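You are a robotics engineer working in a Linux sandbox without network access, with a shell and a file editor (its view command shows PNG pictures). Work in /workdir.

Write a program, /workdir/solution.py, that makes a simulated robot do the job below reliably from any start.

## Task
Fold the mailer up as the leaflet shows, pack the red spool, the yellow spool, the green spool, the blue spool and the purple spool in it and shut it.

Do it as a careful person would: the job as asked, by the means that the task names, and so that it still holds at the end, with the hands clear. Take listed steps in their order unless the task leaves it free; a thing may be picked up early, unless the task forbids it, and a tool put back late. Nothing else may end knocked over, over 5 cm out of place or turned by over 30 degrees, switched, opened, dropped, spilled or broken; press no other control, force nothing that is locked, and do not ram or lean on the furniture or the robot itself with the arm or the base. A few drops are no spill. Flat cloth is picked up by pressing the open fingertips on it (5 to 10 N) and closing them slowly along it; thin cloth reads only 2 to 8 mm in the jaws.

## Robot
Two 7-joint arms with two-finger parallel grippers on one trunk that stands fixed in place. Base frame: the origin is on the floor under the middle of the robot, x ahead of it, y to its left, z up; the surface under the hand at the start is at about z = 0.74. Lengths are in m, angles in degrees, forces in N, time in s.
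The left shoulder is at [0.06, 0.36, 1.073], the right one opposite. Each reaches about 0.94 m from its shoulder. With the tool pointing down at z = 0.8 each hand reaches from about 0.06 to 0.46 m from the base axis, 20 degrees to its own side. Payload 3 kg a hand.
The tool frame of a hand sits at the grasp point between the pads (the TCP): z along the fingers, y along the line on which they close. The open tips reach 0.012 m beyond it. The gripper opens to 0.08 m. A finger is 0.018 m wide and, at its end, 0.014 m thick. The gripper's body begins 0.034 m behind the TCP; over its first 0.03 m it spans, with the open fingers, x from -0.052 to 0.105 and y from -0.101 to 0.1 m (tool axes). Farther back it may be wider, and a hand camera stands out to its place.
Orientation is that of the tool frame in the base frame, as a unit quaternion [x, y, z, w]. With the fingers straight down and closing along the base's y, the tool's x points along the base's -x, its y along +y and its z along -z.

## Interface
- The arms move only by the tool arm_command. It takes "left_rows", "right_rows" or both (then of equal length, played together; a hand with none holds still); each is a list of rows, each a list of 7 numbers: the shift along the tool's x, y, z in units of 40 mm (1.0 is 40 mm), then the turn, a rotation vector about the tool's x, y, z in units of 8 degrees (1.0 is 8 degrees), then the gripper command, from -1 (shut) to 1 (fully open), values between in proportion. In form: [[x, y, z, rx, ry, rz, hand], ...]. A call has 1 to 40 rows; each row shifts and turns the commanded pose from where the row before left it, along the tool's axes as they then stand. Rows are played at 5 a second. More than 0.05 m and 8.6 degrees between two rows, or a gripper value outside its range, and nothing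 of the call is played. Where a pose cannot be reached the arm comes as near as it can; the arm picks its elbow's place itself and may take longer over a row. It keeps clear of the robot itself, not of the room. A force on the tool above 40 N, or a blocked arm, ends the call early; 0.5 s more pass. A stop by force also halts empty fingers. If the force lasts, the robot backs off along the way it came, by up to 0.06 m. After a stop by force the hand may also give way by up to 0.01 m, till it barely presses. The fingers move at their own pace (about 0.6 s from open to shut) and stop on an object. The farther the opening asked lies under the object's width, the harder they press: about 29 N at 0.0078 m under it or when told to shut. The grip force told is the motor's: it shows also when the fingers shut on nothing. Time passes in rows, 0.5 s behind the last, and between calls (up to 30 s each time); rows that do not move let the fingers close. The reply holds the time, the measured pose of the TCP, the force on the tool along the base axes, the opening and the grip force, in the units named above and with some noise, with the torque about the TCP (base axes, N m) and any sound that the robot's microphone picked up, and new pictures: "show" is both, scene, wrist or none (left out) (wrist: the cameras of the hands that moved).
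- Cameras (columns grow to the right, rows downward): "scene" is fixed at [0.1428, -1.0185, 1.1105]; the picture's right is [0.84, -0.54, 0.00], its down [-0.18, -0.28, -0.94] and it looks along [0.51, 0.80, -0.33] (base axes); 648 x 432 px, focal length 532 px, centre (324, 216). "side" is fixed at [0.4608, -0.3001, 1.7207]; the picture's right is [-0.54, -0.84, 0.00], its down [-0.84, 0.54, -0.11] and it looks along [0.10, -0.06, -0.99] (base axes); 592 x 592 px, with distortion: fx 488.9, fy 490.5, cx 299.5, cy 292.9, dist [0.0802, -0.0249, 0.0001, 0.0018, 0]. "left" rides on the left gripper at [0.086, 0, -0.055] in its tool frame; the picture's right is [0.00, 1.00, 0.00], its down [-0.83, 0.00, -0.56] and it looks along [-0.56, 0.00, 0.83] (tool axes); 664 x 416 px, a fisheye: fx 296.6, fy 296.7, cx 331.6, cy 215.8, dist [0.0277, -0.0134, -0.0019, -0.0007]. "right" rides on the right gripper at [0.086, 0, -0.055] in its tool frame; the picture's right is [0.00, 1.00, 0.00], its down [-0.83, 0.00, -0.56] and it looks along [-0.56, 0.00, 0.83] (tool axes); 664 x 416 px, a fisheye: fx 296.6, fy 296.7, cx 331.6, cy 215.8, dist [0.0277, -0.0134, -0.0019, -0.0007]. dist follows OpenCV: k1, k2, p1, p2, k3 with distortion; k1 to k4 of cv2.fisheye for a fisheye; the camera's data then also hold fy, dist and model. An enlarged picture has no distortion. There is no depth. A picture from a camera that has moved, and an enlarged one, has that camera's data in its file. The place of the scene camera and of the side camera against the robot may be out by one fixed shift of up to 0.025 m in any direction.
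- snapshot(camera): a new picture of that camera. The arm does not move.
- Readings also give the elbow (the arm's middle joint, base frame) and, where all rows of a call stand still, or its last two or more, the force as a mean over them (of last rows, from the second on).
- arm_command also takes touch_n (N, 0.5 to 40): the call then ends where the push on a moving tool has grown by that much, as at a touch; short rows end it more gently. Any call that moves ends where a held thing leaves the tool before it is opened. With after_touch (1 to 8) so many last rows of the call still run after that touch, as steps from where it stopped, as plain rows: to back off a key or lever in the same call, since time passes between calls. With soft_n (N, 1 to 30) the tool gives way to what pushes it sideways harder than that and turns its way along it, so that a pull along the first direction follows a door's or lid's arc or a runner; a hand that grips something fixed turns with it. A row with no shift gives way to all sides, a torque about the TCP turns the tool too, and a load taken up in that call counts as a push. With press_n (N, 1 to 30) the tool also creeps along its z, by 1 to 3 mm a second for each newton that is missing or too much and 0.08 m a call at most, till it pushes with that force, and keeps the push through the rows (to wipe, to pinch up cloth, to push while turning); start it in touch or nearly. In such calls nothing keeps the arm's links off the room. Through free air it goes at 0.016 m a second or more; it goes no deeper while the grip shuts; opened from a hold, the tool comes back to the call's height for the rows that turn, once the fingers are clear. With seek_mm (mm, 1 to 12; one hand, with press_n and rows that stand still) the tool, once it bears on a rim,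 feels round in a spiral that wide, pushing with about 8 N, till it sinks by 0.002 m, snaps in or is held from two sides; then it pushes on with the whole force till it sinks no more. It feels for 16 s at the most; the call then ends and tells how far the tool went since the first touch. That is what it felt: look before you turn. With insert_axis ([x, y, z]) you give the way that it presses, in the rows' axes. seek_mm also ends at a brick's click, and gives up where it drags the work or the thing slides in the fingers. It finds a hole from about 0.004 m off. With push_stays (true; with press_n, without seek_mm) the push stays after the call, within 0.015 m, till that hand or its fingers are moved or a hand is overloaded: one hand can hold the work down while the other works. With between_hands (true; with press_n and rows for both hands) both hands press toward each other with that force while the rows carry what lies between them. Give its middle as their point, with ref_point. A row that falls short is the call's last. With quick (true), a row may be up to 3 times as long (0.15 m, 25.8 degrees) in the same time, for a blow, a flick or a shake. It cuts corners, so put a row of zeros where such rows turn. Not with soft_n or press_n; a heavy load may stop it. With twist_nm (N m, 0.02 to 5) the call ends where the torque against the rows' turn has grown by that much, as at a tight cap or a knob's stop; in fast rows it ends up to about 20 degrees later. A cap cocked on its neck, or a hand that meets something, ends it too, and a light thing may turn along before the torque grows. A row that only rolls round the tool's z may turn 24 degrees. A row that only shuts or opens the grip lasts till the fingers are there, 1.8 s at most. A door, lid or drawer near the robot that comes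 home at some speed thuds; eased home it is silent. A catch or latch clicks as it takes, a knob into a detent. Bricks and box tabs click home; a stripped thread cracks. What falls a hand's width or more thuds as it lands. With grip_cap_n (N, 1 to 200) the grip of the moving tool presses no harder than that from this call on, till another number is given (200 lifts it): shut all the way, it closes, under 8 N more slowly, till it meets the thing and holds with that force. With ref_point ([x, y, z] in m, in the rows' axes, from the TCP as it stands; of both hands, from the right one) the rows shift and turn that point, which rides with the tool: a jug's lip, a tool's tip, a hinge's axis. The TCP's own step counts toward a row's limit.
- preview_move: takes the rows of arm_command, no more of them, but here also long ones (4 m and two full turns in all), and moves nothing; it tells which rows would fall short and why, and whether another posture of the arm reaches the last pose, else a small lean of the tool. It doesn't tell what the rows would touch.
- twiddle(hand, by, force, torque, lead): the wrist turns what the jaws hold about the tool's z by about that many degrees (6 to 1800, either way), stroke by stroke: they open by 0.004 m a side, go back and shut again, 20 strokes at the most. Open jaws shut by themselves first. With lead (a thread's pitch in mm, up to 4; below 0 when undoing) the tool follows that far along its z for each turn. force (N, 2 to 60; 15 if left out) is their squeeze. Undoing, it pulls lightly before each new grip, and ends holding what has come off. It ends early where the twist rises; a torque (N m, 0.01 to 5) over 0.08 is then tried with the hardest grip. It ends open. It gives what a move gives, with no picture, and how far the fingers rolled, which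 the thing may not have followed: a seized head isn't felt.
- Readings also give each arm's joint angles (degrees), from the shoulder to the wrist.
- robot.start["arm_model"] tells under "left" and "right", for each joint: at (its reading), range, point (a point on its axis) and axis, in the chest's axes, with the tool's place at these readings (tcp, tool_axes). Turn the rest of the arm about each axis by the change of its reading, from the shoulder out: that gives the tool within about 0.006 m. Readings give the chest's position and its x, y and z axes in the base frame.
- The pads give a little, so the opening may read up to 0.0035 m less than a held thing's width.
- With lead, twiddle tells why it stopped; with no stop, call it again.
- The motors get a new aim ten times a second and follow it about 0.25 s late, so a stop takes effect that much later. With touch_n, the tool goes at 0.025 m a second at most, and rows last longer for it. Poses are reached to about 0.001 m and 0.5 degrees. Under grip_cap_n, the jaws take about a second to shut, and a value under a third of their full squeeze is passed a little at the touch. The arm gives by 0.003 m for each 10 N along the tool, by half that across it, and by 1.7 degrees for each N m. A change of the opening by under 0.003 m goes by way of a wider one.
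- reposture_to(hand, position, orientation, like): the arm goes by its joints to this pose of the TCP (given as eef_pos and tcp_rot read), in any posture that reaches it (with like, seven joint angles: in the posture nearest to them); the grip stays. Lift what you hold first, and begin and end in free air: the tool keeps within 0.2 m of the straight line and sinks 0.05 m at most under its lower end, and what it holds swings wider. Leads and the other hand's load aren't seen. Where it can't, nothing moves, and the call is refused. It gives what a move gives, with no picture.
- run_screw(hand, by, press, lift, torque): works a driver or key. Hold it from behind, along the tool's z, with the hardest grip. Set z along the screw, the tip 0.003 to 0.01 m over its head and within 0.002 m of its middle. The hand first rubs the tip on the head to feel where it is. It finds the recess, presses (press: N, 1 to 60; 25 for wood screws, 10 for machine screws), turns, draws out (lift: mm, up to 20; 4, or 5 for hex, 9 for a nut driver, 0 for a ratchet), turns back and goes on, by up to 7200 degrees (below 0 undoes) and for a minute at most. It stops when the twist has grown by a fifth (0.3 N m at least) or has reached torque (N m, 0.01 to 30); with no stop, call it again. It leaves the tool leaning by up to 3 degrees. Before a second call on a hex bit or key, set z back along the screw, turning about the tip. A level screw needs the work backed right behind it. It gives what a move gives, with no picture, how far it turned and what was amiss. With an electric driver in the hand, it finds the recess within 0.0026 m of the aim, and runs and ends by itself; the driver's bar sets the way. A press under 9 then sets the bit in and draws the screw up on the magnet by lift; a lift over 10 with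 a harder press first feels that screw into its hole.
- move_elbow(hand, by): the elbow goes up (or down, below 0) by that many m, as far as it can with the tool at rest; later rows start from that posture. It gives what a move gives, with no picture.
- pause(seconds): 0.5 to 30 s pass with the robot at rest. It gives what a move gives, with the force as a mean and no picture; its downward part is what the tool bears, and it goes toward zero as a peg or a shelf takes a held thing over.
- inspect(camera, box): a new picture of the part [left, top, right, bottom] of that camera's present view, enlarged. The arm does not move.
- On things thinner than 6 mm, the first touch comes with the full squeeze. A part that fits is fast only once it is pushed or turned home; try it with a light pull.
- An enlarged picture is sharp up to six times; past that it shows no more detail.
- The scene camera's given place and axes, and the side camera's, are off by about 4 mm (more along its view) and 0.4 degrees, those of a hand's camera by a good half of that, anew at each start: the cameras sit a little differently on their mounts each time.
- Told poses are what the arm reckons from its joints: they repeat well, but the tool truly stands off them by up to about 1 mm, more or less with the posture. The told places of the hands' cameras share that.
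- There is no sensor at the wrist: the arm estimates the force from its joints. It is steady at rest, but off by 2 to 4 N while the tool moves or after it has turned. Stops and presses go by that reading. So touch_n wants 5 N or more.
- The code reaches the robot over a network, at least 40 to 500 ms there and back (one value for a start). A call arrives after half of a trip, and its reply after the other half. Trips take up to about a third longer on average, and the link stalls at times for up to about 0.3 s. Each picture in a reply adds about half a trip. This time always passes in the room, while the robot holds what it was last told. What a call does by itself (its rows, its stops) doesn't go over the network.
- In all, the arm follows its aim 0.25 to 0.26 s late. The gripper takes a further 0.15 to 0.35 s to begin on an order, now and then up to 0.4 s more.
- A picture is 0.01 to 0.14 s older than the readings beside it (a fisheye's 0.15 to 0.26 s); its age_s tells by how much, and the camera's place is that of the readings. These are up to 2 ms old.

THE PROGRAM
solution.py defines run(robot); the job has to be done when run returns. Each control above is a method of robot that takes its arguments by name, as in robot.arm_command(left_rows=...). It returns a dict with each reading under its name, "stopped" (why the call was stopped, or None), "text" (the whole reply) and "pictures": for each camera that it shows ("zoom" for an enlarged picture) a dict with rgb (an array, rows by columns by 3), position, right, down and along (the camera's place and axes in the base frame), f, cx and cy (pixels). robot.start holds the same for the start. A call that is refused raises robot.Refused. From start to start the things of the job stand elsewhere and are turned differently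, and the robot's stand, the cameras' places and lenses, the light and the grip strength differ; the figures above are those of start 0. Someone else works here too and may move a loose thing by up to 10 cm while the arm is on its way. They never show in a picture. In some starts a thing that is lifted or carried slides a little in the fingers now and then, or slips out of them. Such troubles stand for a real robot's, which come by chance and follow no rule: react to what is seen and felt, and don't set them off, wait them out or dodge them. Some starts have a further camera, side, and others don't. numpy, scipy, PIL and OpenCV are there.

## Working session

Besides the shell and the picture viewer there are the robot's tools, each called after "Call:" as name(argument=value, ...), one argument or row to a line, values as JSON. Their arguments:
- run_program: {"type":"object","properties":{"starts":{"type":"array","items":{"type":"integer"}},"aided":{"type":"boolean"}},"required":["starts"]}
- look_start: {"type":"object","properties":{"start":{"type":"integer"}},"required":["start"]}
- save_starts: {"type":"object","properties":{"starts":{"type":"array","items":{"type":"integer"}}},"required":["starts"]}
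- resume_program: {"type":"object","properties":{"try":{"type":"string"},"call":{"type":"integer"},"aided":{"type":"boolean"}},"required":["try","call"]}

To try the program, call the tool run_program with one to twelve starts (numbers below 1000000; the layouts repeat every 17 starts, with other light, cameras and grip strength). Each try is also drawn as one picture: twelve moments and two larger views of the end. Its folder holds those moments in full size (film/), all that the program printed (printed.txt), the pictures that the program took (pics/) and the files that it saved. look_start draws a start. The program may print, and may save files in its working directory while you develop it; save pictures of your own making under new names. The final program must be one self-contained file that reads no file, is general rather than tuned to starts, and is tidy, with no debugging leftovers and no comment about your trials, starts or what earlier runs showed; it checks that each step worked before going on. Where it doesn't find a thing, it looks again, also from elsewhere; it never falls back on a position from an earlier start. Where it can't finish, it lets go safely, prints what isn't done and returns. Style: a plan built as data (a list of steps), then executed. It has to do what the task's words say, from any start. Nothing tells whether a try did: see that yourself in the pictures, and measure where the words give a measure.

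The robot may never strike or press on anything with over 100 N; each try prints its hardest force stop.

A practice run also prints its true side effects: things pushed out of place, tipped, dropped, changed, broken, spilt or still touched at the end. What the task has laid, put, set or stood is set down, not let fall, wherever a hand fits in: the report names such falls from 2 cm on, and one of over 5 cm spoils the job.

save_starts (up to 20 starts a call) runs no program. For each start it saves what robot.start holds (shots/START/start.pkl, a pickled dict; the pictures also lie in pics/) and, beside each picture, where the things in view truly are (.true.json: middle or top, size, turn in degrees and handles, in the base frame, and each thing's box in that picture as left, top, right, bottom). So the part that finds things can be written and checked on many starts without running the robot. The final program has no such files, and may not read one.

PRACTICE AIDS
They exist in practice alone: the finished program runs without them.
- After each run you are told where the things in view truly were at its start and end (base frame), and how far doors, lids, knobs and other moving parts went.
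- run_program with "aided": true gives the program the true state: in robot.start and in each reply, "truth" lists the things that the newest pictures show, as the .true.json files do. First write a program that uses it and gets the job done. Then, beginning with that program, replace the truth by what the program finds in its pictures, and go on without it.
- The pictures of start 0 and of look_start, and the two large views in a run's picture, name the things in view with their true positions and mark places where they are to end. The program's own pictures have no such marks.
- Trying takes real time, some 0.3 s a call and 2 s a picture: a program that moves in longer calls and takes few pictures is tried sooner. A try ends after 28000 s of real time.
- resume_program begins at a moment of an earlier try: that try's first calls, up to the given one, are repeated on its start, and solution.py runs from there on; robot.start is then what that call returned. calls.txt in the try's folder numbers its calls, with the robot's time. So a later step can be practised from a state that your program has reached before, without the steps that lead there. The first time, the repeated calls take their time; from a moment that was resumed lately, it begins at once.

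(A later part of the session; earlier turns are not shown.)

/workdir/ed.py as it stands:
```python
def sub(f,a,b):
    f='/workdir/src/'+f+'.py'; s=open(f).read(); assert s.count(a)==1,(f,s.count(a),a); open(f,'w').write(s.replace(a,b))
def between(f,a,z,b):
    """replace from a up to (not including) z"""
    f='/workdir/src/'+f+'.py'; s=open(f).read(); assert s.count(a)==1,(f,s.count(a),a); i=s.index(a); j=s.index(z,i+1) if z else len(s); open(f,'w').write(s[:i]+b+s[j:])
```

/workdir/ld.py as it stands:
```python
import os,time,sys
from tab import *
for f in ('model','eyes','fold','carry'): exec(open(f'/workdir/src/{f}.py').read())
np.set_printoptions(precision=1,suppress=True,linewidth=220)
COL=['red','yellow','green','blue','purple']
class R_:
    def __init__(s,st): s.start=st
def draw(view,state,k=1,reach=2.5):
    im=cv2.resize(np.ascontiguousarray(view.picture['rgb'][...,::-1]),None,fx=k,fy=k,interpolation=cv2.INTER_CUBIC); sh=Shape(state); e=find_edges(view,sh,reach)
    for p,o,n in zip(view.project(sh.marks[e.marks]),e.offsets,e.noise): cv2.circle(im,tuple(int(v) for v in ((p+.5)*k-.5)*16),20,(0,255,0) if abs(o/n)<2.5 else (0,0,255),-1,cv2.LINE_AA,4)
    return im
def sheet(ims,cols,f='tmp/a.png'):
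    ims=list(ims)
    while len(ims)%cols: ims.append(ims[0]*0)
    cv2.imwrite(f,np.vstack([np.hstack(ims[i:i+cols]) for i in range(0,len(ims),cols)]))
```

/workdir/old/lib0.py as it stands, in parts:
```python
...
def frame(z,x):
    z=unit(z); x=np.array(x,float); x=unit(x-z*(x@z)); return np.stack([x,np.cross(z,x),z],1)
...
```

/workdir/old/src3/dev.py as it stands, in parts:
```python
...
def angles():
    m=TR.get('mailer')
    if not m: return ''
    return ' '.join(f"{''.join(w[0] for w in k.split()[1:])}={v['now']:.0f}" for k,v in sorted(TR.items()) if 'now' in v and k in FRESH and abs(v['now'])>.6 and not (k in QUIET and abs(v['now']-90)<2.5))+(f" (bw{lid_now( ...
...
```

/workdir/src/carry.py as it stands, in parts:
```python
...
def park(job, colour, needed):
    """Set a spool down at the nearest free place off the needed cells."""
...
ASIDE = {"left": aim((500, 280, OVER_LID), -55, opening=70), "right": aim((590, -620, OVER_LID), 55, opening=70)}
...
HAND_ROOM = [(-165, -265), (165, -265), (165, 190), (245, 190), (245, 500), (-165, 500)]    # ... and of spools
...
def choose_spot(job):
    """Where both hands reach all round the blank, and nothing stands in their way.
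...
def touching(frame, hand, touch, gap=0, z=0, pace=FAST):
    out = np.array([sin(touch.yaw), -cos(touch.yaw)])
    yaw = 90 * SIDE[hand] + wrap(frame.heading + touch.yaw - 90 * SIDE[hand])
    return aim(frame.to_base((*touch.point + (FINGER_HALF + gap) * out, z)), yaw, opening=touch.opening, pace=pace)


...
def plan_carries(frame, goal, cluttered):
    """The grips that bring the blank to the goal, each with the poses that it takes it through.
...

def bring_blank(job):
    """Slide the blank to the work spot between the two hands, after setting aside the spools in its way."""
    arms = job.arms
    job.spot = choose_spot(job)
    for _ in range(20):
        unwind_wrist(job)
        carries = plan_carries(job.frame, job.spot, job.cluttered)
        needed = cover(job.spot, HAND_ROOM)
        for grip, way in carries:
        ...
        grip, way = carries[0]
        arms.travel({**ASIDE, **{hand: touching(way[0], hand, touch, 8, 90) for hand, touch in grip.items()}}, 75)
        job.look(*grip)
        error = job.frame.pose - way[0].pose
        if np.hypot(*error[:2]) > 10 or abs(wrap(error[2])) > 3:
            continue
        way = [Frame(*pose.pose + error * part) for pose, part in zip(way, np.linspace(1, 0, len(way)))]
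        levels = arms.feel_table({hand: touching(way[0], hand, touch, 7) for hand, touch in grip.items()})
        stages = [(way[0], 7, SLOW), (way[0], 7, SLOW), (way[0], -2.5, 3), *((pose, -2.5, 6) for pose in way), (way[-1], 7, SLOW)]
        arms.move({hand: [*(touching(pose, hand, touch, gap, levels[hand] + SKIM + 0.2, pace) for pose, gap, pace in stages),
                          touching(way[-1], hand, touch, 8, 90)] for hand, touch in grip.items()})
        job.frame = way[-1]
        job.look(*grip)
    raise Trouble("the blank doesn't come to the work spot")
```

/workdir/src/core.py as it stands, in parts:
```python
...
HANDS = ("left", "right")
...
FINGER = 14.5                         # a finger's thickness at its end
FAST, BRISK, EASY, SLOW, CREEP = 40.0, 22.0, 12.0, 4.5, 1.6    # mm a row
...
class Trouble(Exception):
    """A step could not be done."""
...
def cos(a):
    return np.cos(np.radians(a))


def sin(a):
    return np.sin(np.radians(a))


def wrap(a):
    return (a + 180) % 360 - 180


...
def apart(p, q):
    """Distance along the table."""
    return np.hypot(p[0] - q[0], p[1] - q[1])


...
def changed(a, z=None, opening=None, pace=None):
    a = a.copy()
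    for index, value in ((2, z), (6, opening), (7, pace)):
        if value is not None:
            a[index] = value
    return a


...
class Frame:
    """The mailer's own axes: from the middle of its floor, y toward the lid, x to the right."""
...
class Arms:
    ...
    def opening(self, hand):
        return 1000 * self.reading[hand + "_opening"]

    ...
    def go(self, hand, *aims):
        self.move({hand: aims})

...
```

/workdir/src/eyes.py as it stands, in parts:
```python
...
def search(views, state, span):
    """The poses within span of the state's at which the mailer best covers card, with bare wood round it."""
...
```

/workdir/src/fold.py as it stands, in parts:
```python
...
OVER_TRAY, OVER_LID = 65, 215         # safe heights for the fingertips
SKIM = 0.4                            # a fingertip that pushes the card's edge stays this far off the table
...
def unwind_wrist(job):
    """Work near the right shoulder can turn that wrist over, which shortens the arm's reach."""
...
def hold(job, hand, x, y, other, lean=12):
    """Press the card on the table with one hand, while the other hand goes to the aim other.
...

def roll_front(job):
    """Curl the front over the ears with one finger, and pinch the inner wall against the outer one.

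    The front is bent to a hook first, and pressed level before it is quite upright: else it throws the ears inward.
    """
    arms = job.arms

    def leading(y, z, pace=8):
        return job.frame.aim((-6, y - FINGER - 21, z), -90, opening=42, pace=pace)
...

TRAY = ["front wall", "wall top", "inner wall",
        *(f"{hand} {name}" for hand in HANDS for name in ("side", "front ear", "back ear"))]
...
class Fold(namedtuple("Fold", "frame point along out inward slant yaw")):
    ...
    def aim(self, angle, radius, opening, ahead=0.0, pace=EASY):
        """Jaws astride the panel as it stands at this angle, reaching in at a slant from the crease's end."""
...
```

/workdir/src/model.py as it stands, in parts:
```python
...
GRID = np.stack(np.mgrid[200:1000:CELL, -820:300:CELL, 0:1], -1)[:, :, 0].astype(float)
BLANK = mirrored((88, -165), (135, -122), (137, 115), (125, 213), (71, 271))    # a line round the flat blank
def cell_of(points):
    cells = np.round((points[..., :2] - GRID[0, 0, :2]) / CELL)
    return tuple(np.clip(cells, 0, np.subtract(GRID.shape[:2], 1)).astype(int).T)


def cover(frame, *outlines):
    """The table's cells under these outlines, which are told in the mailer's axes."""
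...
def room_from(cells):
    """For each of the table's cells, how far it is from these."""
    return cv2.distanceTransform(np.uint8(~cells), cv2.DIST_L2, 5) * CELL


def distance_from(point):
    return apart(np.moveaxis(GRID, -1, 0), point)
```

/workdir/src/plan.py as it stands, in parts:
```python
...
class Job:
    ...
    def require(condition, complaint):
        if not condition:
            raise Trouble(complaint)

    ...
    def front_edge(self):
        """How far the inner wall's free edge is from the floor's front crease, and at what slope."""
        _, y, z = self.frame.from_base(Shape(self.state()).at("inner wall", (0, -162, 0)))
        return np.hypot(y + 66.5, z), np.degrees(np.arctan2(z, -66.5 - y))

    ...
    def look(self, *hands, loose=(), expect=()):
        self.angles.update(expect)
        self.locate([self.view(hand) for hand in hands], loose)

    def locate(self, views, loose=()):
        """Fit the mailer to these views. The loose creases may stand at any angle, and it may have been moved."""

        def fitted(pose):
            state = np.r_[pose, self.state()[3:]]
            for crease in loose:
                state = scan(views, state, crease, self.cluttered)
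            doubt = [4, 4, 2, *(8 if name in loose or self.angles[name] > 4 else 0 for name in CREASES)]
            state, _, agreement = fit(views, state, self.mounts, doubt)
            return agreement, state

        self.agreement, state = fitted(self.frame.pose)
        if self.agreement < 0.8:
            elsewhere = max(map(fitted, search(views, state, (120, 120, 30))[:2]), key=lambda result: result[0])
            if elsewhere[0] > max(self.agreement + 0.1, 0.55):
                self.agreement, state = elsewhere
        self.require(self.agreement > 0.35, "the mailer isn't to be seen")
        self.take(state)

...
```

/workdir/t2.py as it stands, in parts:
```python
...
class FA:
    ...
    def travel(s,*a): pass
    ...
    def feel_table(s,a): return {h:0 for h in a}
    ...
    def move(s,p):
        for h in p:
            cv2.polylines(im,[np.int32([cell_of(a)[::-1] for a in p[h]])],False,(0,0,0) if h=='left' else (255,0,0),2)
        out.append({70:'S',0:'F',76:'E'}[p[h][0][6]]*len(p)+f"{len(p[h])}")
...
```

View /workdir/runs/058_start120/film.png

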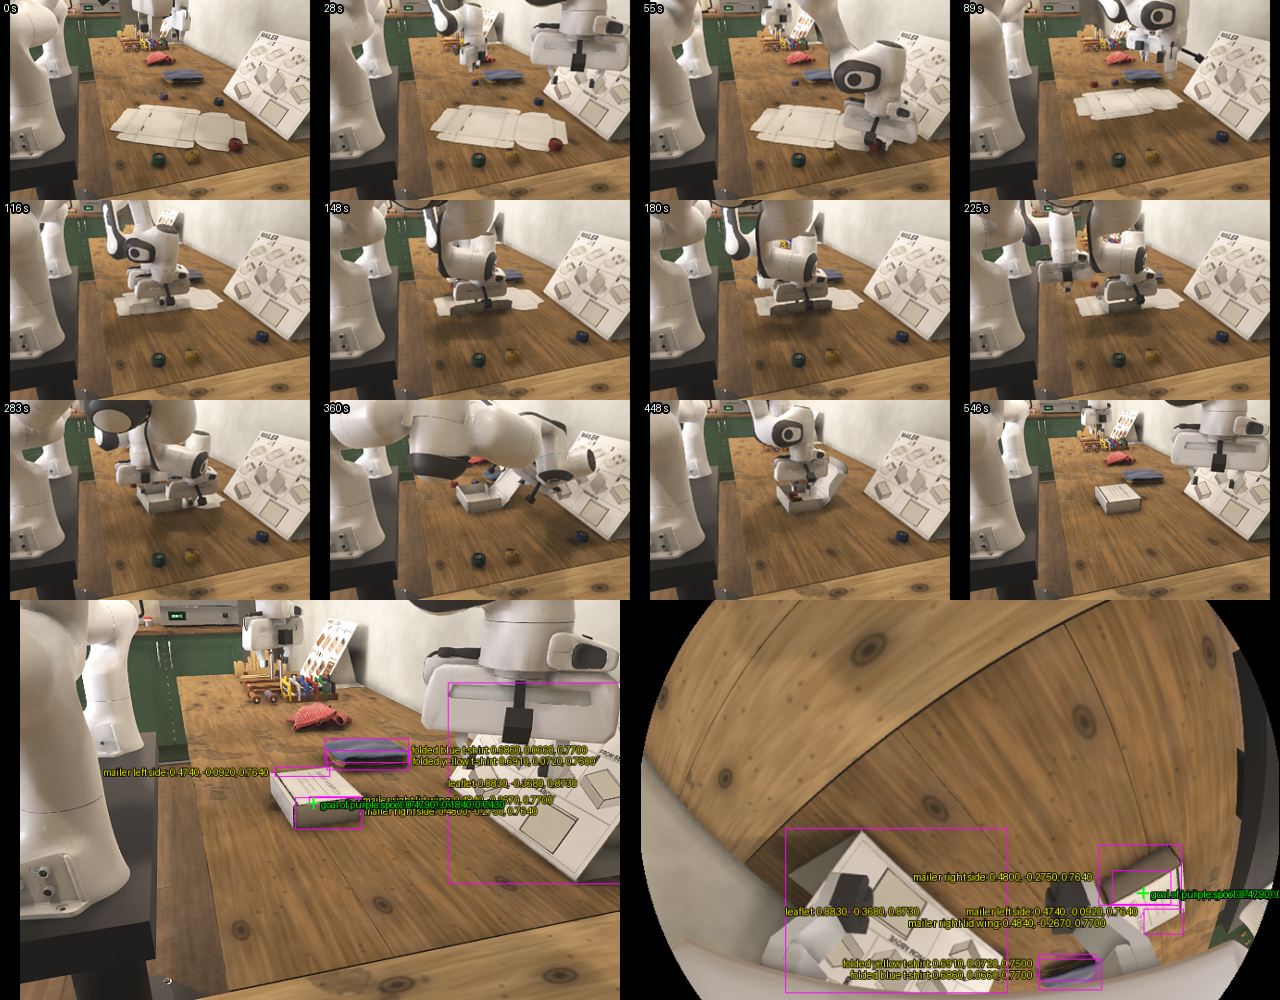

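```bash
cd /workdir && ./lg 058_start135 | sed -n '/^ \.3[3-9] /,/^ \.52/p' | cut -c1-150; echo; ./lg 058_start124 | sed -n '/## lift the front/,/## raise/p' | cut -c1-150; grep -h STOP -A1 runs/058*/log.txt | grep -v '^--' | sed 's/  */ /g; s/the force on the tool passed its limit at//; s/(the readings.*//' | paste - - | cut -c1-200 | head -16
```

```text
 .34 77s 546,-307,159 t0 | [155 2 89] F[3 2 -1] o70 j-17 | [-153 1 90] F[-1 0 -1] o70 j0
 look36 lr 0.90 err [0 -0.5 -0 ] 546,-307,159 
 .37 80s 546,-307,159 t0 | [152 0 4] F[3 3 1] o70 j-18 | [-152 -0 4] F[-1 2 0] o70 j1
 .38 82s 546,-307,159 t0 | [152 -1 -0] F[4 5 2] o70 j-18 | [-152 0 0] F[-2 1 7] o70 j1
 .39 90s 588,-218,-175 t0 | [146 -2 0] F[7 0 -2] o70 j-14 | [-143 0 1] F[-4 2 1] o70 j-6
 .40 99s 568,-181,-129 t0 | [154 -1 90] F[2 -2 1] o70 j-3 | [-152 -1 90] F[1 3 0] o70 j-14
 look42 lr 0.98 err [-0 0.2 0.4] 568,-181,-129 
 .43 104s 568,-181,-129 t0 | [2 -181 90] F[2 -1 2] o76 j-17 | [-1 289 90] F[0 1 2] o76 j1
 look45 lr 0.94 err [-1 -1.8 0.1] 567,-183,-129 
 .46 107s 568,-181,-129 t0 | [-1 -179 4] F[4 -0 2] o76 j-19 | [-1 288 4] F[1 3 0] o76 j-4
 STOP stopped in row 4 (right hand): the force on the tool passed its limit at 40 N (the readings are from after the stop); the commande
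 .47 109s 568,-181,-129 t0 | [0 -178 -0] F[4 -1 -1] o76 j-19 | [-1 289 0] F[-1 1 1] o76 j-4
 .48 110s 568,-181,-129 t0 | [-0 -179 -0] F[5 -3 3] o76 j-19 | [-2 289 0] F[-0 3 12] o76 j-4
 .49 119s 526,-169,-80 t0 | [-3 -173 -0] F[0 -8 -1] o76 j-11 | [2 279 1] F[3 5 4] o76 j-19
 STOP stopped in row 19 (left hand): the force on the tool passed its limit at 40 N (the readings are from after the stop); the commande
 .50 124s 506,-178,-55 t0 | [-3 -174 1] F[-0 -3 -1] o76 j-5 | [3 280 2] F[1 -1 1] o76 j-24
 STOP stopped in row 5 (left hand): the force on the tool passed its limit at 40 N (the readings are from after the stop); the commanded
 .51 125s 503,-178,-52 t0 | [-1 -173 0] F[-0 -3 -0] o76 j-4 | [3 280 2] F[2 1 0] o76 j-24
 STOP stopped in row 6 (left hand): the force on the tool passed its limit at 40 N (the readings are from after the stop); the commanded
 .52 127s 501,-181,-48 t0 | [-2 -173 1] F[-1 -2 -0] o76 j-3 | [2 280 2] F[1 -1 0] o76 j-25

## lift the front wall 110 220
 .111 223s 479,-181,0 ls81 lfe75 rs81 rfe72 t0 | [-149 -2 105] F[-2 -0 -1] o0 j-11 | [67 32 107] F[-5 3 3] o0 j-61
 look113 lr 0.94 err [-0.3 -1.1 0.6] 479,-182,1 ls83 lfe78 rs77 rfe74
 .114 226s 479,-181,0 lfe75 rs81 rfe72 t0 | [-17 -196 66] F[-3 0 2] o0 j-15 | [67 30 8] F[-5 4 4] o0 j-76
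 .115 228s 479,-181,0 lfe75 rs80 rfe72 t0 | [-18 -196 66] F[-4 0 2] o0 j-15 | [68 31 3] F[-4 -2 25] o0 j-78
 look116 l 0.97 err [-0.9 1.2 0.7] 478,-180,1 ls81 lfe78 rs78 rfe74
 .117 230s 479,-181,0 lfe75 rs80 rfe72 t0 | [-20 -184 4] F[-4 0 -1] o0 j-18 | [67 31 3] F[-4 -2 24] o0 j-78
 .118 231s 479,-181,0 lfe75 rs80 rfe72 t0 | [-19 -184 1] F[-6 -2 8] o0 j-18 | [67 31 3] F[-4 -2 24] o0 j-78
 .119 240s 481,-181,0 fw11 wt7 lfe75 rs79 rfe72 t0 | [-19 -199 65] F[-2 -1 -2] o0 j-16 | [68 30 3] F[-3 3 23] o0 j-78
 look120 l 0.97 err [-2.4 1.4 0.3] 479,-180,0 fw11 wt10 ls81 lfe77 rs80 rfe74
## roll the inner wall over 120 240
 .121 243s 480,-181,0 ls81 lfe75 rs79 t0 | [-151 -1 104] F[-2 1 -0] o0 j-10 | [64 108 107] F[-6 4 2] o0 j-58
 look123 lr 0.95 err [0.2 -0.9 0.3] 480,-182,0 fw11 wt5 ls86 lfe74 rs79 rfe74
 .124 246s 480,-181,0 fw11 wt7 rs79 t0 | [-5 -217 66] F[-3 0 -1] o42 j-16 | [67 108 9] F[-6 4 2] o0 j-68
 .125 248s 480,-181,0 fw11 wt7 rs79 t0 | [-5 -217 66] F[-3 1 -2] o42 j-16 | [66 108 5] F[-2 -1 20] o0 j-68
 look126 l 0.97 err [-1.2 2.1 0.3] 479,-179,0 fw11 wt10 ls83 lfe74 rs79 rfe74
 .127 250s 480,-181,0 fw11 wt7 rs79 t0 | [-7 -210 16] F[-1 1 1] o42 j-19 | [66 108 5] F[-2 -2 20] o0 j-68
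 .128 255s 482,-181,0 fw75 wt68 iw10 t0 | [-7 -83 64] F[-2 -3 5] o42 j-16 | [67 108 4] F[-2 5 19] o0 j-68
 look130 lr 0.80 err [-1.2 -2.1 0.9] 481,-183,1 fw74 wt54 iw12 ls75 lfe94 rs79 rfe94
 STOP stopped in row 20 (left hand): the held thing left the tool; the commanded pose is now the measured one
 .131 261s 481,-182,1 fw86 wt83 iw53 t0 | [-6 -51 6] F[-2 -1 -1] o39 j-15 | [67 108 5] F[-6 4 4] o0 j-68
 .132 263s 480,-183,1 fw85 wt78 iw59 t1 | [-6 -50 8] F[-2 2 -1] o38 j-15 | [66 109 4] F[-6 3 24] o0 j-68
 .133 265s 476,-183,2 fw85 wt76 iw62 bw-2 l2 t1 | [-6 -51 8] F[4 16 -1] o38 j-15 | [66 109 4] F[-7 -6 25] o0 j-68
 .134 268s 476,-183,2 fw85 wt74 iw64 bw-2 l2 t1 | [-6 -51 8] F[4 16 -1] o37 j-15 | [66 109 4] F[-8 -7 25] o0 j-68
 .135 270s 476,-182,2 fw85 wt72 iw67 bw-2 l2 t1 | [-5 -52 8] F[4 16 -0] o37 j-16 | [67 109 4] F[-9 -6 24] o0 j-68
TROUBLE Couldn't roll the inner wall over: the inner wall isn't rolled in [('roll_front', 758), ('require', 1181)]
 .136 274s 478,-182,2 fw48 wt49 iw35 lfe79 rfe78 t0 | [-7 -61 87] F[-2 1 -2] o40 j-14 | [68 109 4] F[-9 2 24] o0 j-68
 .137 277s 478,-184,2 fw48 wt49 iw35 lfe79 rs80 rfe78 t0 | [-8 -60 87] F[-2 2 -1] o40 j-14 | [85 107 74] F[-6 5 2] o0 j-60
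 .138 280s 478,-184,2 fw48 wt49 iw35 ls80 lfe79 rs80 rfe78 t0 | [-8 -61 87] F[-3 0 -1] o40 j-14 | [440 97 215] F[-4 2 1] o70 j-45
 .139 284s 478,-184,2 ls80 rs80 t0 | [-464 37 215] F[-1 -0 0] o70 j0 | [440 97 215] F[-5 2 2] o70 j-45
 .140 287s 478,-184,2 fw48 wt49 iw35 ls80 lfe79 rs80 rfe78 t0 | [-126 -56 288] F[1 0 0] o80 j-2 | [294 -89 290] F[-1 1 -0] o80 j-38
 .143 291s 478,-184,2 iw35 ls80 lfe79 t0 | [-99 126 291] F[-1 0 -1] o80 j-15 | [380 129 289] F[-4 3 2] o80 j-45
 look145 lrlr 0.88 err [-0.9 -0.2 -0.1] 477,-184,2 fw47 wt51 iw30 ls85 lbe95 lfe94 rs84
 .146 300s 478,-184,2 iw35 ls80 lfe79 rs80 t0 | [-150 -0 104] F[-2 1 0] o0 j-21 | [67 108 106] F[-5 4 3] o0 j-58
 look148 lr 0.84 err [-0.1 -0.2 -0.2] 478,-184,2 fw46 wt50 iw40 lbe95 rs82
 .149 303s 478,-184,2 fw48 wt49 iw35 rs80 t0 | [-6 -216 64] F[-2 0 -1] o42 j-28 | [67 108 9] F[-5 4 3] o0 j-68
 .150 305s 478,-184,2 fw48 wt49 iw35 rs80 t0 | [-7 -216 65] F[-3 0 -1] o42 j-28 | [67 108 5] F[-3 -2 21] o0 j-68
 look151 l 0.64 err [-1.5 1.4 -0.6] 476,-183,1 fw44 wt50 iw40 ls93 lbe95 lfe86 rs82
 .152 308s 478,-184,2 fw48 wt49 iw35 lfe79 rfe78 t0 | [-9 -120 62] F[-2 -0 -0] o42 j-27 | [67 108 5] F[-4 -2 20] o0 j-68
 .153 310s 478,-183,2 fw67 wt56 iw38 lfe86 t0 | [-7 -83 62] F[-2 -2 1] o42 j-27 | [68 108 5] F[-4 -1 20] o0 j-68
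 look155 lr 0.50 err [-0.2 -3 0.8] 478,-186,3 fw82 wt54 iw12 ls93 lbe95 lfe94 rs80 rbe93 rfe94
 STOP stopped in row 19 (left hand): the held thing left the tool; the commanded pose is now the measured one
 .156 315s 478,-184,2 fw88 iw57 t0 | [-3 -54 18] F[-3 1 -0] o33 j-28 | [67 108 5] F[-6 4 4] o0 j-68
 .157 318s 479,-185,2 fw88 wt86 iw63 t0 | [-4 -54 7] F[-4 2 -0] o32 j-28 | [66 108 4] F[-2 -3 25] o0 j-68
 .158 320s 478,-185,3 wt76 iw94 t1 | [-4 -61 7] F[3 11 -1] o16 j-28 | [68 107 4] F[-4 -3 25] o0 j-68
 .159 322s 479,-185,3 wt72 iw108 t0 | [-5 -64 8] F[1 3 0] o9 j-29 | [67 107 4] F[-5 1 26] o0 j-68
## seat the tabs 159 322
 STOP stopped in row 10 (left hand): the force on the tool passed its limit at 40 N (the readings are from after the stop); the commande
 .160 325s 478,-185,3 wt79 iw100 t0 | [-5 -63 4] F[-3 -1 2] o11 j-29 | [67 108 5] F[-6 4 5] o0 j-68
 .161 327s 479,-186,3 wt79 iw100 t1 | [-7 -64 6] F[-1 1 -1] o11 j-29 | [67 108 4] F[-5 2 23] o0 j-68
 TEXT heard: click, click
 .162 331s 479,-186,3 wt80 iw99 t1 | [-6 -64 7] F[-0 2 -1] o12 j-29 | [67 108 4] F[-4 2 23] o0 j-68
 .163 335s 479,-186,3 wt86 iw94 t0 | [-7 -63 49] F[-12 -3 24] o0 j-26 | [67 108 4] F[-3 3 22] o0 j-68
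 .164 337s 479,-186,3 wt86 iw93 t0 | [-6 -64 65] F[-2 -0 -2] o0 j-25 | [67 108 4] F[-4 3 23] o0 j-68
## raise the back wall and the lid 164 337
 STOP stopped in row 10 (left hand):  40 N 	 .137 272s 485,-182,2 wt80 iw99 t0 | [ -8. -63. 3.] F[-4. -0. -2.] o12 j-15 | [ 67. 107. 5.] F[1. 1. 2.] o0 j-68
 STOP stopped in row 10 (left hand):  40 N 	 TEXT heard: click, click
 STOP stopped in row 4 (right hand):  40 N 	 .46 97s 544,-447,-33 t0 | [-586. -433. 215.] F[ 1. -1. -0.] o70 j-0 | [150. 45. 1.] F[ 1. -1. -1.] o70 j21
 STOP stopped in row 4 (right hand):  40 N 	 .54 114s 580,-401,-34 t0 | [-106. -142. 1.] F[ 3. -2. -1.] o0 j-18 | [ 99. -144. 2.] F[-0. 1. 1.] o8 j21
 STOP stopped in row 6 (right hand):  40 N 	 .56 118s 580,-401,-34 t0 | [-101. -142. 1.] F[ 3. -2. -1.] o0 j-31 | [ 96. -144. 0.] F[ 0. -1. 2.] o0 j21
 STOP stopped in row 20 (left hand): the held thing left the tool; the commanded pose is now the measured one	 .171 360s 483,-200,0 wt97 iw46 t0 | [ -6. -51. 15.] F[ 1. -3. -1.] o35 j-25 | [ 67. 108. 
 STOP stopped in row 10 (left hand):  40 N 	 TEXT heard: click, click
 STOP stopped in row 10 (left hand):  40 N 	 .140 281s 458,-174,4 wt70 iw108 t0 | [ -8. -62. 4.] F[-1. -4. 6.] o12 j-11 | [ 67. 109. 5.] F[0. 1. 4.] o0 j-75
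 STOP stopped in row 7 (right hand):  40 N 	 .147 302s 459,-174,4 wt86 iw93 t0 | [-42. -63. 68.] F[ 2. -2. 0.] o34 j-11 | [120. 244. 53.] F[ 1. -2. 4.] o0 j-47
 STOP stopped in row 20 (left hand): the held thing left the tool; the commanded pose is now the measured one	 .131 261s 481,-182,1 fw86 wt83 iw53 t0 | [ -6. -51. 6.] F[-2. -1. -1.] o39 j-15 | [ 67. 1
 STOP stopped in row 19 (left hand): the held thing left the tool; the commanded pose is now the measured one	 .156 315s 478,-184,2 fw88 iw57 t0 | [ -3. -54. 18.] F[-3. 1. -0.] o33 j-28 | [ 67. 108. 5
 STOP stopped in row 10 (left hand):  40 N 	 .160 325s 478,-185,3 wt79 iw100 t0 | [ -5. -63. 4.] F[-3. -1. 2.] o11 j-29 | [ 67. 108. 5.] F[-6. 4. 5.] o0 j-68
 STOP stopped in row 4 (right hand):  40 N 	 .47 98s 648,-359,-27 t0 | [-104. -143. 0.] F[-1. -2. -2.] o0 j-13 | [ 102. -142. 1.] F[-1. 1. -3.] o14 j-13
 STOP stopped in row 3 (left hand): the held thing left the tool; the commanded pose is now the measured one	 .150 320s 485,-182,0 wt96 iw63 t0 | [ -3. -56. 10.] F[-1. 0. -3.] o24 j-7 | [ 66. 106. 5.]
 STOP stopped in row 10 (left hand):  40 N 	 .152 326s 484,-182,1 wt70 iw108 t0 | [ -7. -63. 4.] F[-2. -0. 3.] o11 j-6 | [ 67. 105. 5.] F[-1. 2. -3.] o0 j-68
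 STOP stopped in row 5 (left hand):  40 N 	 .120 225s 482,-229,-8 fw5 wt3 lfe74 rs79 rfe64 t0 | [ -20. -182. 0.] F[1. 3. 0.] o14 j-26 | [66. 31. 4.] F[1. 3. 0.] o0 j-78
```

```bash
cd /workdir && cat > /tmp/e.py <<'E'
from ed import *
between('fold','def roll_front(job):','TRAY = [','''def astride_front(job, y, z, opening, pace=SLOW):
    """The left hand's aim with the pad of its outer finger at y."""
    return job.frame.aim((-6, y + opening / 2, z), -90, opening=opening, pace=pace)


def has_front(arms):
    return 7 < arms.opening("left") < 11.5


def roll_front(job):
    """Curl the front over the ears with one finger, and pinch the inner wall against the outer one.

    The front is bent to a hook first, and pressed level before it is quite upright: else it throws the ears inward.
    """
    arms = job.arms

    def leading(y, z, pace=8):
        return astride_front(job, y - FINGER - 42, z, 42, pace)

    hold(job, "right", 75, 108, leading(-180, OVER_TRAY, FAST))
    job.look("left")
    length, slope = job.front_edge()
    y, z = -66.5 - length * cos(slope), max(length * sin(slope) - 11, 2)
    curl = (y, z), (-138, 38), (-121, 50), (-105, 56), (-84, 65), (-61, 67), (-45, 62)
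    arms.travel({"left": leading(y - 15, z, BRISK)}, 0)
    arms.go("left", *(leading(*point) for point in curl if point[0] >= y))
    job.look(*HANDS, expect={"front wall": 82, "wall top": 54, "inner wall": max(job.angles["inner wall"], 12),
                             "left front ear": 94, "right front ear": 94})
    arms.go("left", leading(-37, 52, SLOW), leading(-36, 45, SLOW), astride_front(job, -73, 44, 38))
    pinch_front(job)


def pinch_front(job):
    """With one finger behind the front wall, push the inner wall down with the other, and shut the jaws on both."""
    arms = job.arms
    down = (-72, 40, 38), (-68.5, 30, 38), *[(-68.5, 26, 31)] * 4, (-68, 7, 31)
    pinch = *[(-69, 7, 24)] * 3, *[(-64, 7, 0)] * 4
    for _ in range(5):
        path = down + pinch if arms.opening("left") > 27 else pinch
        arms.go("left", *(astride_front(job, *point) for point in path))
        if has_front(arms):
            return
    raise Trouble("the inner wall isn't rolled in")


def catch_front(job):
    """Get the rolled front back into the jaws, after it has sprung open."""
    hold(job, "right", 75, 108, astride_front(job, -112, 80, 80, FAST))
    path = (-112, 28, 80), (-90, 35, 80), (-70, 42, 80), *[(-70, 44, 38)] * 4
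    job.arms.go("left", *(astride_front(job, *point, 8) for point in path))
    pinch_front(job)


def seat_front(job):
    """Work the tabs into their slots, by bearing down on the pinched walls and easing the pinch. Then press them home."""
    arms = job.arms

    def at(z, opening, pace=SLOW):
        return astride_front(job, -63 - opening / 2, z, opening, pace)

    if not has_front(arms):
        catch_front(job)
    for _ in range(6):
        arms.go("left", *[at(7, 0)] * 4, at(-1, 0, 3), *[at(-1, 11)] * 4, at(7, 11))
        if arms.clicks >= 2:
            break
    arms.go("left", *[at(7, 30)] * 3, at(OVER_TRAY, 30, BRISK))
    if arms.clicks < 2:
        arms.go("left", at(110, 30))
        job.look("left", loose=["front wall"], expect={"front wall": 50, "wall top": 51, "inner wall": 60})
        job.require(job.angles["front wall"] > 75, "the front has sprung open")
    job.angles.update(dict.fromkeys(TRAY, 90))
    arms.go("left", *[at(OVER_TRAY, 0, FAST)] * 3, at(54, 0, EASY), at(38, 0))
    arms.go("left", at(OVER_TRAY, 0, EASY))
    job.require(arms.clicks >= 2, "the tabs haven't clicked home")


''')
between('carry','        stages = [(way[0], 7, SLOW)','    raise Trouble("the blank doesn','''
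        def skim(*stages):
            arms.move({hand: [touching(pose, hand, touch, gap, levels[hand] + SKIM + 0.2, pace) for pose, gap, pace in stages]
                       for hand, touch in grip.items()})

        with suppress(Trouble):    # a fingertip that comes to rub on the table ends the way early
            skim(*[(way[0], 7, SLOW)] * 2, (way[0], -2.5, 3), *((pose, -2.5, 6) for pose in way))
        job.frame = min(way, key=lambda pose: sum(apart(touching(pose, *hold), arms.aim[hold[0]]) for hold in grip.items()))
''')
between('carry','def bring_blank(job):','','''def slide(job, grip, way):
    """Take the blank by its edges and slide it through these poses, if it lies at the first of them."""
    arms = job.arms

    def aims(pose, gap, z, pace=FAST):
        return {hand: touching(pose, hand, touch, gap, z, pace) for hand, touch in grip.items()}

    arms.travel({**ASIDE, **aims(way[0], 8, 90)}, 75)
    job.look(*grip)
    error = job.frame.pose - way[0].pose
    if np.hypot(*error[:2]) > 10 or abs(wrap(error[2])) > 3:
        return
    way = [Frame(*pose.pose + wrap(error) * part) for pose, part in zip(way, np.linspace(1, 0, len(way)))]
    levels = arms.feel_table(aims(way[0], 7, 0))
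    stages = *[(way[0], 7, SLOW)] * 2, (way[0], -2.5, 3), *((pose, -2.5, 6) for pose in way)
    with suppress(Trouble):    # a fingertip that comes to rub on the table ends the way early
        arms.move({hand: [aims(pose, gap, levels[hand] + SKIM + 0.2, pace)[hand] for pose, gap, pace in stages]
                   for hand in grip})
    job.frame = min(way, key=lambda pose: sum(apart(a, arms.aim[hand]) for hand, a in aims(pose, -2.5, 0).items()))
    arms.move({hand: [a, changed(a, z=90, pace=FAST)] for hand, a in aims(job.frame, 8, 4, SLOW).items()})
    job.look(*grip)


def swept_by(carries):
    """The table's cells that the blank and the hands pass over."""
    cells = np.zeros(GRID.shape[:2], bool)
    for grip, way in carries:
        for pose in way:
            cells |= cover(pose, BLANK)
            for hand, touch in grip.items():
                cells |= distance_from(touching(pose, hand, touch, -15)) < 55
    return cells


def bring_blank(job):
    """Slide the blank to the work spot between the two hands, after setting aside the spools in its way."""
    job.spot = choose_spot(job)
    for _ in range(25):
        unwind_wrist(job)
        carries = plan_carries(job.frame, job.spot, job.cluttered)
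        needed = cover(job.spot, HAND_ROOM) | swept_by(carries)
        room = room_from(needed)
        in_the_way = [colour for colour, place in job.spools.items() if room[cell_of(place)] < 27]
        if in_the_way:
            park(job, max(in_the_way, key=lambda colour: job.spools[colour][1]), needed)
        elif carries:
            slide(job, *carries[0])
        else:
            return
    raise Trouble("the blank doesn't come to the work spot")
''')
between('plan','        if self.agreement < 0.8:','        self.require(self.agreement > 0.35','''        for good_enough, span in (0.8, (120, 120, 30)), (0.35, (240, 240, 180)):
            if self.agreement < good_enough:
                elsewhere = max(map(fitted, search(views, state, span)[:2]), key=lambda result: result[0])
                if elsewhere[0] > max(self.agreement + 0.1, 0.55):
                    self.agreement, state = elsewhere
''')
E
PYTHONPATH=. python3 /tmp/e.py && ./mk && python3 t2.py | head -4; cat seat_ex.txt; sed -n 153,154p runs/055_start106/calls.txt | cut -c1-100
```

```text
0 [ 475. -180.    0.] l:purple@-45 444,72 r:blue@15 616,76 SS30 SS2 EE36 EE2 SS18 SS2 0.3
1 [ 465. -180.    0.] l:purple@-45 520,28 r:blue@15 696,-568 r:red@45 416,32 SS26 SS2 0.1
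2 [ 475. -190.   -6.] l:purple@-45 576,8 r:blue@45 528,68 r:yellow@30 436,-640 r:green@45 592,112 S11 S2 FF7 FF2 S11 S2 FF8 FF2 SS22 SS2 0.3
3 [ 435. -160.    6.] l:purple@-45 476,52 l:blue@-45 396,60 r:red@45 540,-552 SS26 SS2 0.1
CHUNK.update({'seat the tabs':7})
_show=show
def show(st,fresh=True):
    a=dict(zip(CREASES,st[3:])); f,w,i=a['front wall'],a['wall top'],a['inner wall']
    y=-66.5-45.1*cos(f)-6.9*cos(f+w)-46.5*cos(f+w+i); z=1.4+45.1*sin(f)+6.9*sin(f+w)+46.5*sin(f+w+i)
    return f"{st[0]:.0f} {f} {w} {i} e{a['left front ear']} {a['right front ear']} tab {y:.1f} {z:.1f}"
Arms.travel0=Arms.travel
_rev=revive
def revive(robot,saved):
    t,m=Arms.travel,Arms.trim; Arms.travel=lambda *a:None; Arms.trim=lambda *a:None
    r=_rev(robot,saved); Arms.travel,Arms.trim=t,m; return r
153 330.4 s arm_command
154 333.6 s arm_command
```

```bash
cd /workdir && ./rs 055_start106 'roll the' 1 '
CHUNK.update({"seat the tabs":12})
_rev=revive
def revive(r,s):
    job,i=_rev(r,s); job.angles.update({"front wall": 50, "wall top": 51, "inner wall": 60}); return job,i'
```

```text
resume at call 152
```

Call:
resume_program(
  try="055_start106",
  call=153,
  aided=true,
)

```text
start 106: the program ran to its end; ended at 393 s after 29 calls; force stops 2, the hardest at 44 N; side effects: sample box back is still touched; sample box lid is still touched; picture: runs/059_start106/film.png
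truly, at the start (base frame, m): mailer middle [0.587, -0.38, 0.741], turned -87.0 degrees; red spool middle [0.352, -0.516, 0.751], turned -60.0 degrees; mailer inside top [0.589, -0.38, 0.743], turned -87.0 degrees; yellow spool middle [0.621, -0.616, 0.751], turned -124.0 degrees; green spool middle [0.451, -0.551, 0.751], turned 124.0 degrees; blue spool middle [0.522, -0.064, 0.751], turned 173.0 degrees; purple spool middle [0.444, -0.237, 0.751], turned -148.0 degrees; mailer right front ear middle [0.502, -0.499, 0.741], turned to -0.0 degrees (shut 90.0, open 0.0); mailer inner wall middle [0.447, -0.388, 0.741], turned to 0.0 degrees (shut 90.0, open 0.0); mailer wall top middle [0.472, -0.387, 0.741], turned to -0.0 degrees (shut 90.0, open 0.0); mailer front wall middle [0.498, -0.385, 0.741], turned to -0.0 degrees (shut 90.0, open 0.0); mailer right side middle [0.594, -0.494, 0.741], turned to 0.0 degrees (shut 90.0, open 0.0); mailer left front ear middle [0.489, -0.271, 0.741], turned to -0.0 degrees (shut 90.0, open 0.0); mailer right back ear middle [0.682, -0.488, 0.741], turned to 0.0 degrees (shut 90.0, open 0.0); mailer back wall middle [0.676, -0.374, 0.741], turned to -0.0 degrees (shut 90.0, open 0.0); mailer left side middle [0.58, -0.266, 0.741], turned to 0.0 degrees (shut 90.0, open 0.0)
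truly, at the end (base frame, m): mailer middle [0.485, -0.186, 0.742], turned -90.0 degrees; red spool middle [0.352, -0.516, 0.751], turned -60.0 degrees; mailer inside top [0.487, -0.186, 0.743], turned -90.0 degrees; yellow spool middle [0.621, -0.616, 0.751], turned -124.0 degrees; green spool middle [0.451, -0.551, 0.751], turned 124.0 degrees; blue spool middle [0.53, 0.028, 0.751], turned 172.0 degrees; purple spool middle [0.424, 0.032, 0.751], turned -147.0 degrees; mailer right back ear middle [0.548, -0.256, 0.767], turned to 89.7 degrees (shut 90.0, open 0.0); mailer inner wall middle [0.409, -0.186, 0.793], turned to 74.6 degrees (shut 90.0, open 0.0); mailer back wall middle [0.574, -0.186, 0.741], turned to -0.1 degrees (shut 90.0, open 0.0); mailer right lid wing middle [0.661, -0.29, 0.742], turned to 0.7 degrees (shut 90.0, open 0.0); mailer wall top middle [0.389, -0.186, 0.78], turned to 29.0 degrees (shut 90.0, open 0.0); mailer lid middle [0.658, -0.186, 0.742], turned to 0.5 degrees (shut 90.0, open 0.0); mailer front wall middle [0.404, -0.186, 0.759], turned to 50.8 degrees (shut 90.0, open 0.0); mailer left front ear middle [0.417, -0.119, 0.769], turned to 79.1 degrees (shut 90.0, open 0.0); mailer right side middle [0.485, -0.281, 0.764], turned to 81.5 degrees (shut 90.0, open 0.0)
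truly, parts that move: mailer right front ear turns from 90 (shut) to 0 (open) degrees: -0 at the start, -0 to 89.9 on the way, 80.8 at the end; mailer inner wall turns from 90 (shut) to 0 (open) degrees: 0 at the start, 0 to 132.5 on the way, 74.6 at the end; mailer wall top turns from 90 (shut) to 0 (open) degrees: -0 at the start, -8.2 to 70 on the way, 29 at the end; mailer front wall turns from 90 (shut) to 0 (open) degrees: -0 at the start, -0 to 90.6 on the way, 50.8 at the end; mailer right side turns from 90 (shut) to 0 (open) degrees: 0 at the start, 0 to 88.3 on the way, 81.5 at the end; mailer left front ear turns from 90 (shut) to 0 (open) degrees: -0 at the start, -0 to 89.9 on the way, 79.1 at the end; mailer right back ear turns from 90 (shut) to 0 (open) degrees: 0 at the start, 0 to 89.8 on the way, 89.7 at the end; mailer back wall turns from 90 (shut) to 0 (open) degrees: -0 at the start, -1.2 to 1 on the way, -0.1 at the end
```

```bash
cd /workdir && ./lg 059 | cut -c1-130
```

```text
## seat the tabs 153
 .154 334s 484,-185,-1 wt51 iw60 ls83 lfe81 rs83 t0 | [-153 5 105] F[-4 2 -3] o0 j-24 | [66 108 107] F[5 2 -2] o0 j-57
 look156 lr 0.91 err [0.5 1 -0.6] 485,-184,-2 fw51 wt52 iw58 ls85 lfe94 rs81 rfe94
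 .157 338s 484,-185,-1 fw50 wt51 iw60 lfe81 rfe81 t0 | [-10 -72 80] F[-5 0 -2] o80 j-28 | [67 108 9] F[3 1 0] o0 j-67
 .158 340s 484,-185,-1 fw50 wt51 iw60 lfe81 rfe81 t0 | [-10 -72 80] F[-6 1 -2] o80 j-28 | [66 108 5] F[6 -3 17] o0 j-67
 .159 344s 484,-184,-2 fw78 wt46 iw56 lfe87 rfe87 t0 | [-6 -37 40] F[-5 -2 -0] o80 j-29 | [65 109 5] F[6 -3 17] o0 j-68
 .160 346s 487,-184,-2 fw83 wt9 iw101 t1 | [-6 -51 44] F[-2 7 -4] o42 j-30 | [66 108 5] F[6 1 16] o0 j-68
 STOP stopped in row 12 (left hand): the force on the tool passed its limit at 40 N (the readings are from after the stop); the co
 .161 349s 486,-185,-1 fw87 wt4 iw115 t1 | [-7 -50 35] F[-4 4 -3] o40 j-30 | [66 108 5] F[3 1 1] o0 j-67
 .162 352s 486,-185,-1 wt-5 iw129 t0 | [-7 -51 29] F[-12 6 25] o37 j-30 | [66 108 5] F[4 3 21] o0 j-68
 STOP stopped in row 3 (left hand): the force on the tool passed its limit at 44 N (the readings are from after the stop); the com
 .163 353s 486,-185,-1 wt-8 iw132 t0 | [-6 -50 29] F[-7 2 2] o36 j-30 | [66 109 5] F[4 0 6] o0 j-68
 STOP stopped in row 4 (left hand): the held thing left the tool; the commanded pose is now the measured one
 .164 355s 488,-186,-1 wt33 iw107 t0 | [-6 -55 29] F[-7 0 3] o28 j-30 | [66 107 5] F[4 2 1] o0 j-67
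 .165 358s 487,-186,-1 wt57 iw122 t0 | [-9 -64 6] F[-3 9 -3] o9 j-31 | [65 107 5] F[5 0 21] o0 j-67
 .166 359s 487,-186,-1 wt58 iw121 t0 | [-9 -64 6] F[-3 8 -3] o9 j-31 | [65 107 5] F[5 0 21] o0 j-67
 .167 362s 487,-186,-1 wt67 iw112 t0 | [-9 -63 5] F[-4 6 1] o11 j-32 | [65 107 5] F[5 0 21] o0 j-67
 .168 364s 487,-186,-1 wt66 iw113 t1 | [-9 -64 6] F[-4 5 -2] o11 j-32 | [65 107 5] F[5 0 21] o0 j-67
 .169 367s 486,-186,-1 wt70 iw109 t0 | [-9 -63 4] F[-5 5 2] o12 j-32 | [65 108 5] F[4 -1 22] o0 j-67
 .170 368s 486,-186,-1 wt67 iw112 t1 | [-9 -63 6] F[-3 4 -3] o12 j-31 | [65 108 5] F[4 -0 22] o0 j-67
 .171 372s 486,-186,-1 wt70 iw109 t0 | [-9 -63 4] F[-5 4 1] o11 j-32 | [65 108 5] F[4 -0 22] o0 j-67
 .172 373s 486,-186,-1 wt68 iw111 t1 | [-9 -63 6] F[-4 5 -4] o11 j-32 | [65 108 5] F[4 -1 22] o0 j-67
 .173 377s 486,-186,-1 wt70 iw110 t0 | [-9 -63 4] F[-3 5 1] o9 j-31 | [65 108 5] F[4 -1 22] o0 j-67
 .174 378s 486,-186,-1 wt68 iw112 t1 | [-9 -64 6] F[-4 6 -3] o11 j-32 | [65 108 5] F[4 -0 22] o0 j-67
 .175 382s 486,-185,-1 wt70 iw108 t0 | [-8 -63 4] F[-4 4 2] o12 j-31 | [66 108 5] F[4 -0 22] o0 j-67
 .176 383s 486,-185,-1 wt68 iw111 t1 | [-8 -64 6] F[-4 4 -4] o12 j-31 | [66 108 5] F[4 -0 21] o0 j-67
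 .177 386s 486,-185,-1 wt70 iw109 t0 | [-8 -63 4] F[-4 5 3] o11 j-31 | [65 108 5] F[4 -0 22] o0 j-67
 .178 388s 486,-185,-1 wt69 iw111 t0 | [-8 -64 6] F[-3 5 -3] o11 j-31 | [65 108 5] F[4 -0 22] o0 j-67
 .179 390s 485,-186,0 fw51 wt29 iw75 lfe79 rfe81 t0 | [-10 -63 64] F[-4 2 -4] o30 j-28 | [66 107 5] F[4 -0 21] o0 j-67
 .180 393s 485,-186,0 fw51 wt29 iw75 lfe79 rs82 t0 | [-10 -64 109] F[-5 2 -4] o30 j-25 | [66 107 5] F[3 -1 22] o0 j-67
 look181 l 0.90 err [1.4 -0.2 -0.1] 486,-186,-0 fw46 wt47 iw59 ls83 lfe94 rs87 rfe94
Traceback (most recent call last):
 File "solution.py", line 1512, in run
 NOW['step']=s.name; log('##',s.name,CALLS[0]); unwind_wrist(job); s.act(job,*s.arguments)
 ~~~~~^^^^^^^^^^^^^^^^^^
 File "solution.py", line 800, in seat_front
 job.require(job.angles["front wall"] > 75, "the front has sprung open")
 ~~~~~~~~~~~^^^^^^^^^^^^^^^^^^^^^^^^^^^^^^^^^^^^^^^^^^^^^^^^^^^^^^^^^^^^
 File "solution.py", line 1225, in require
 raise Trouble(complaint)
<run_path>.Trouble: the front has sprung open
```

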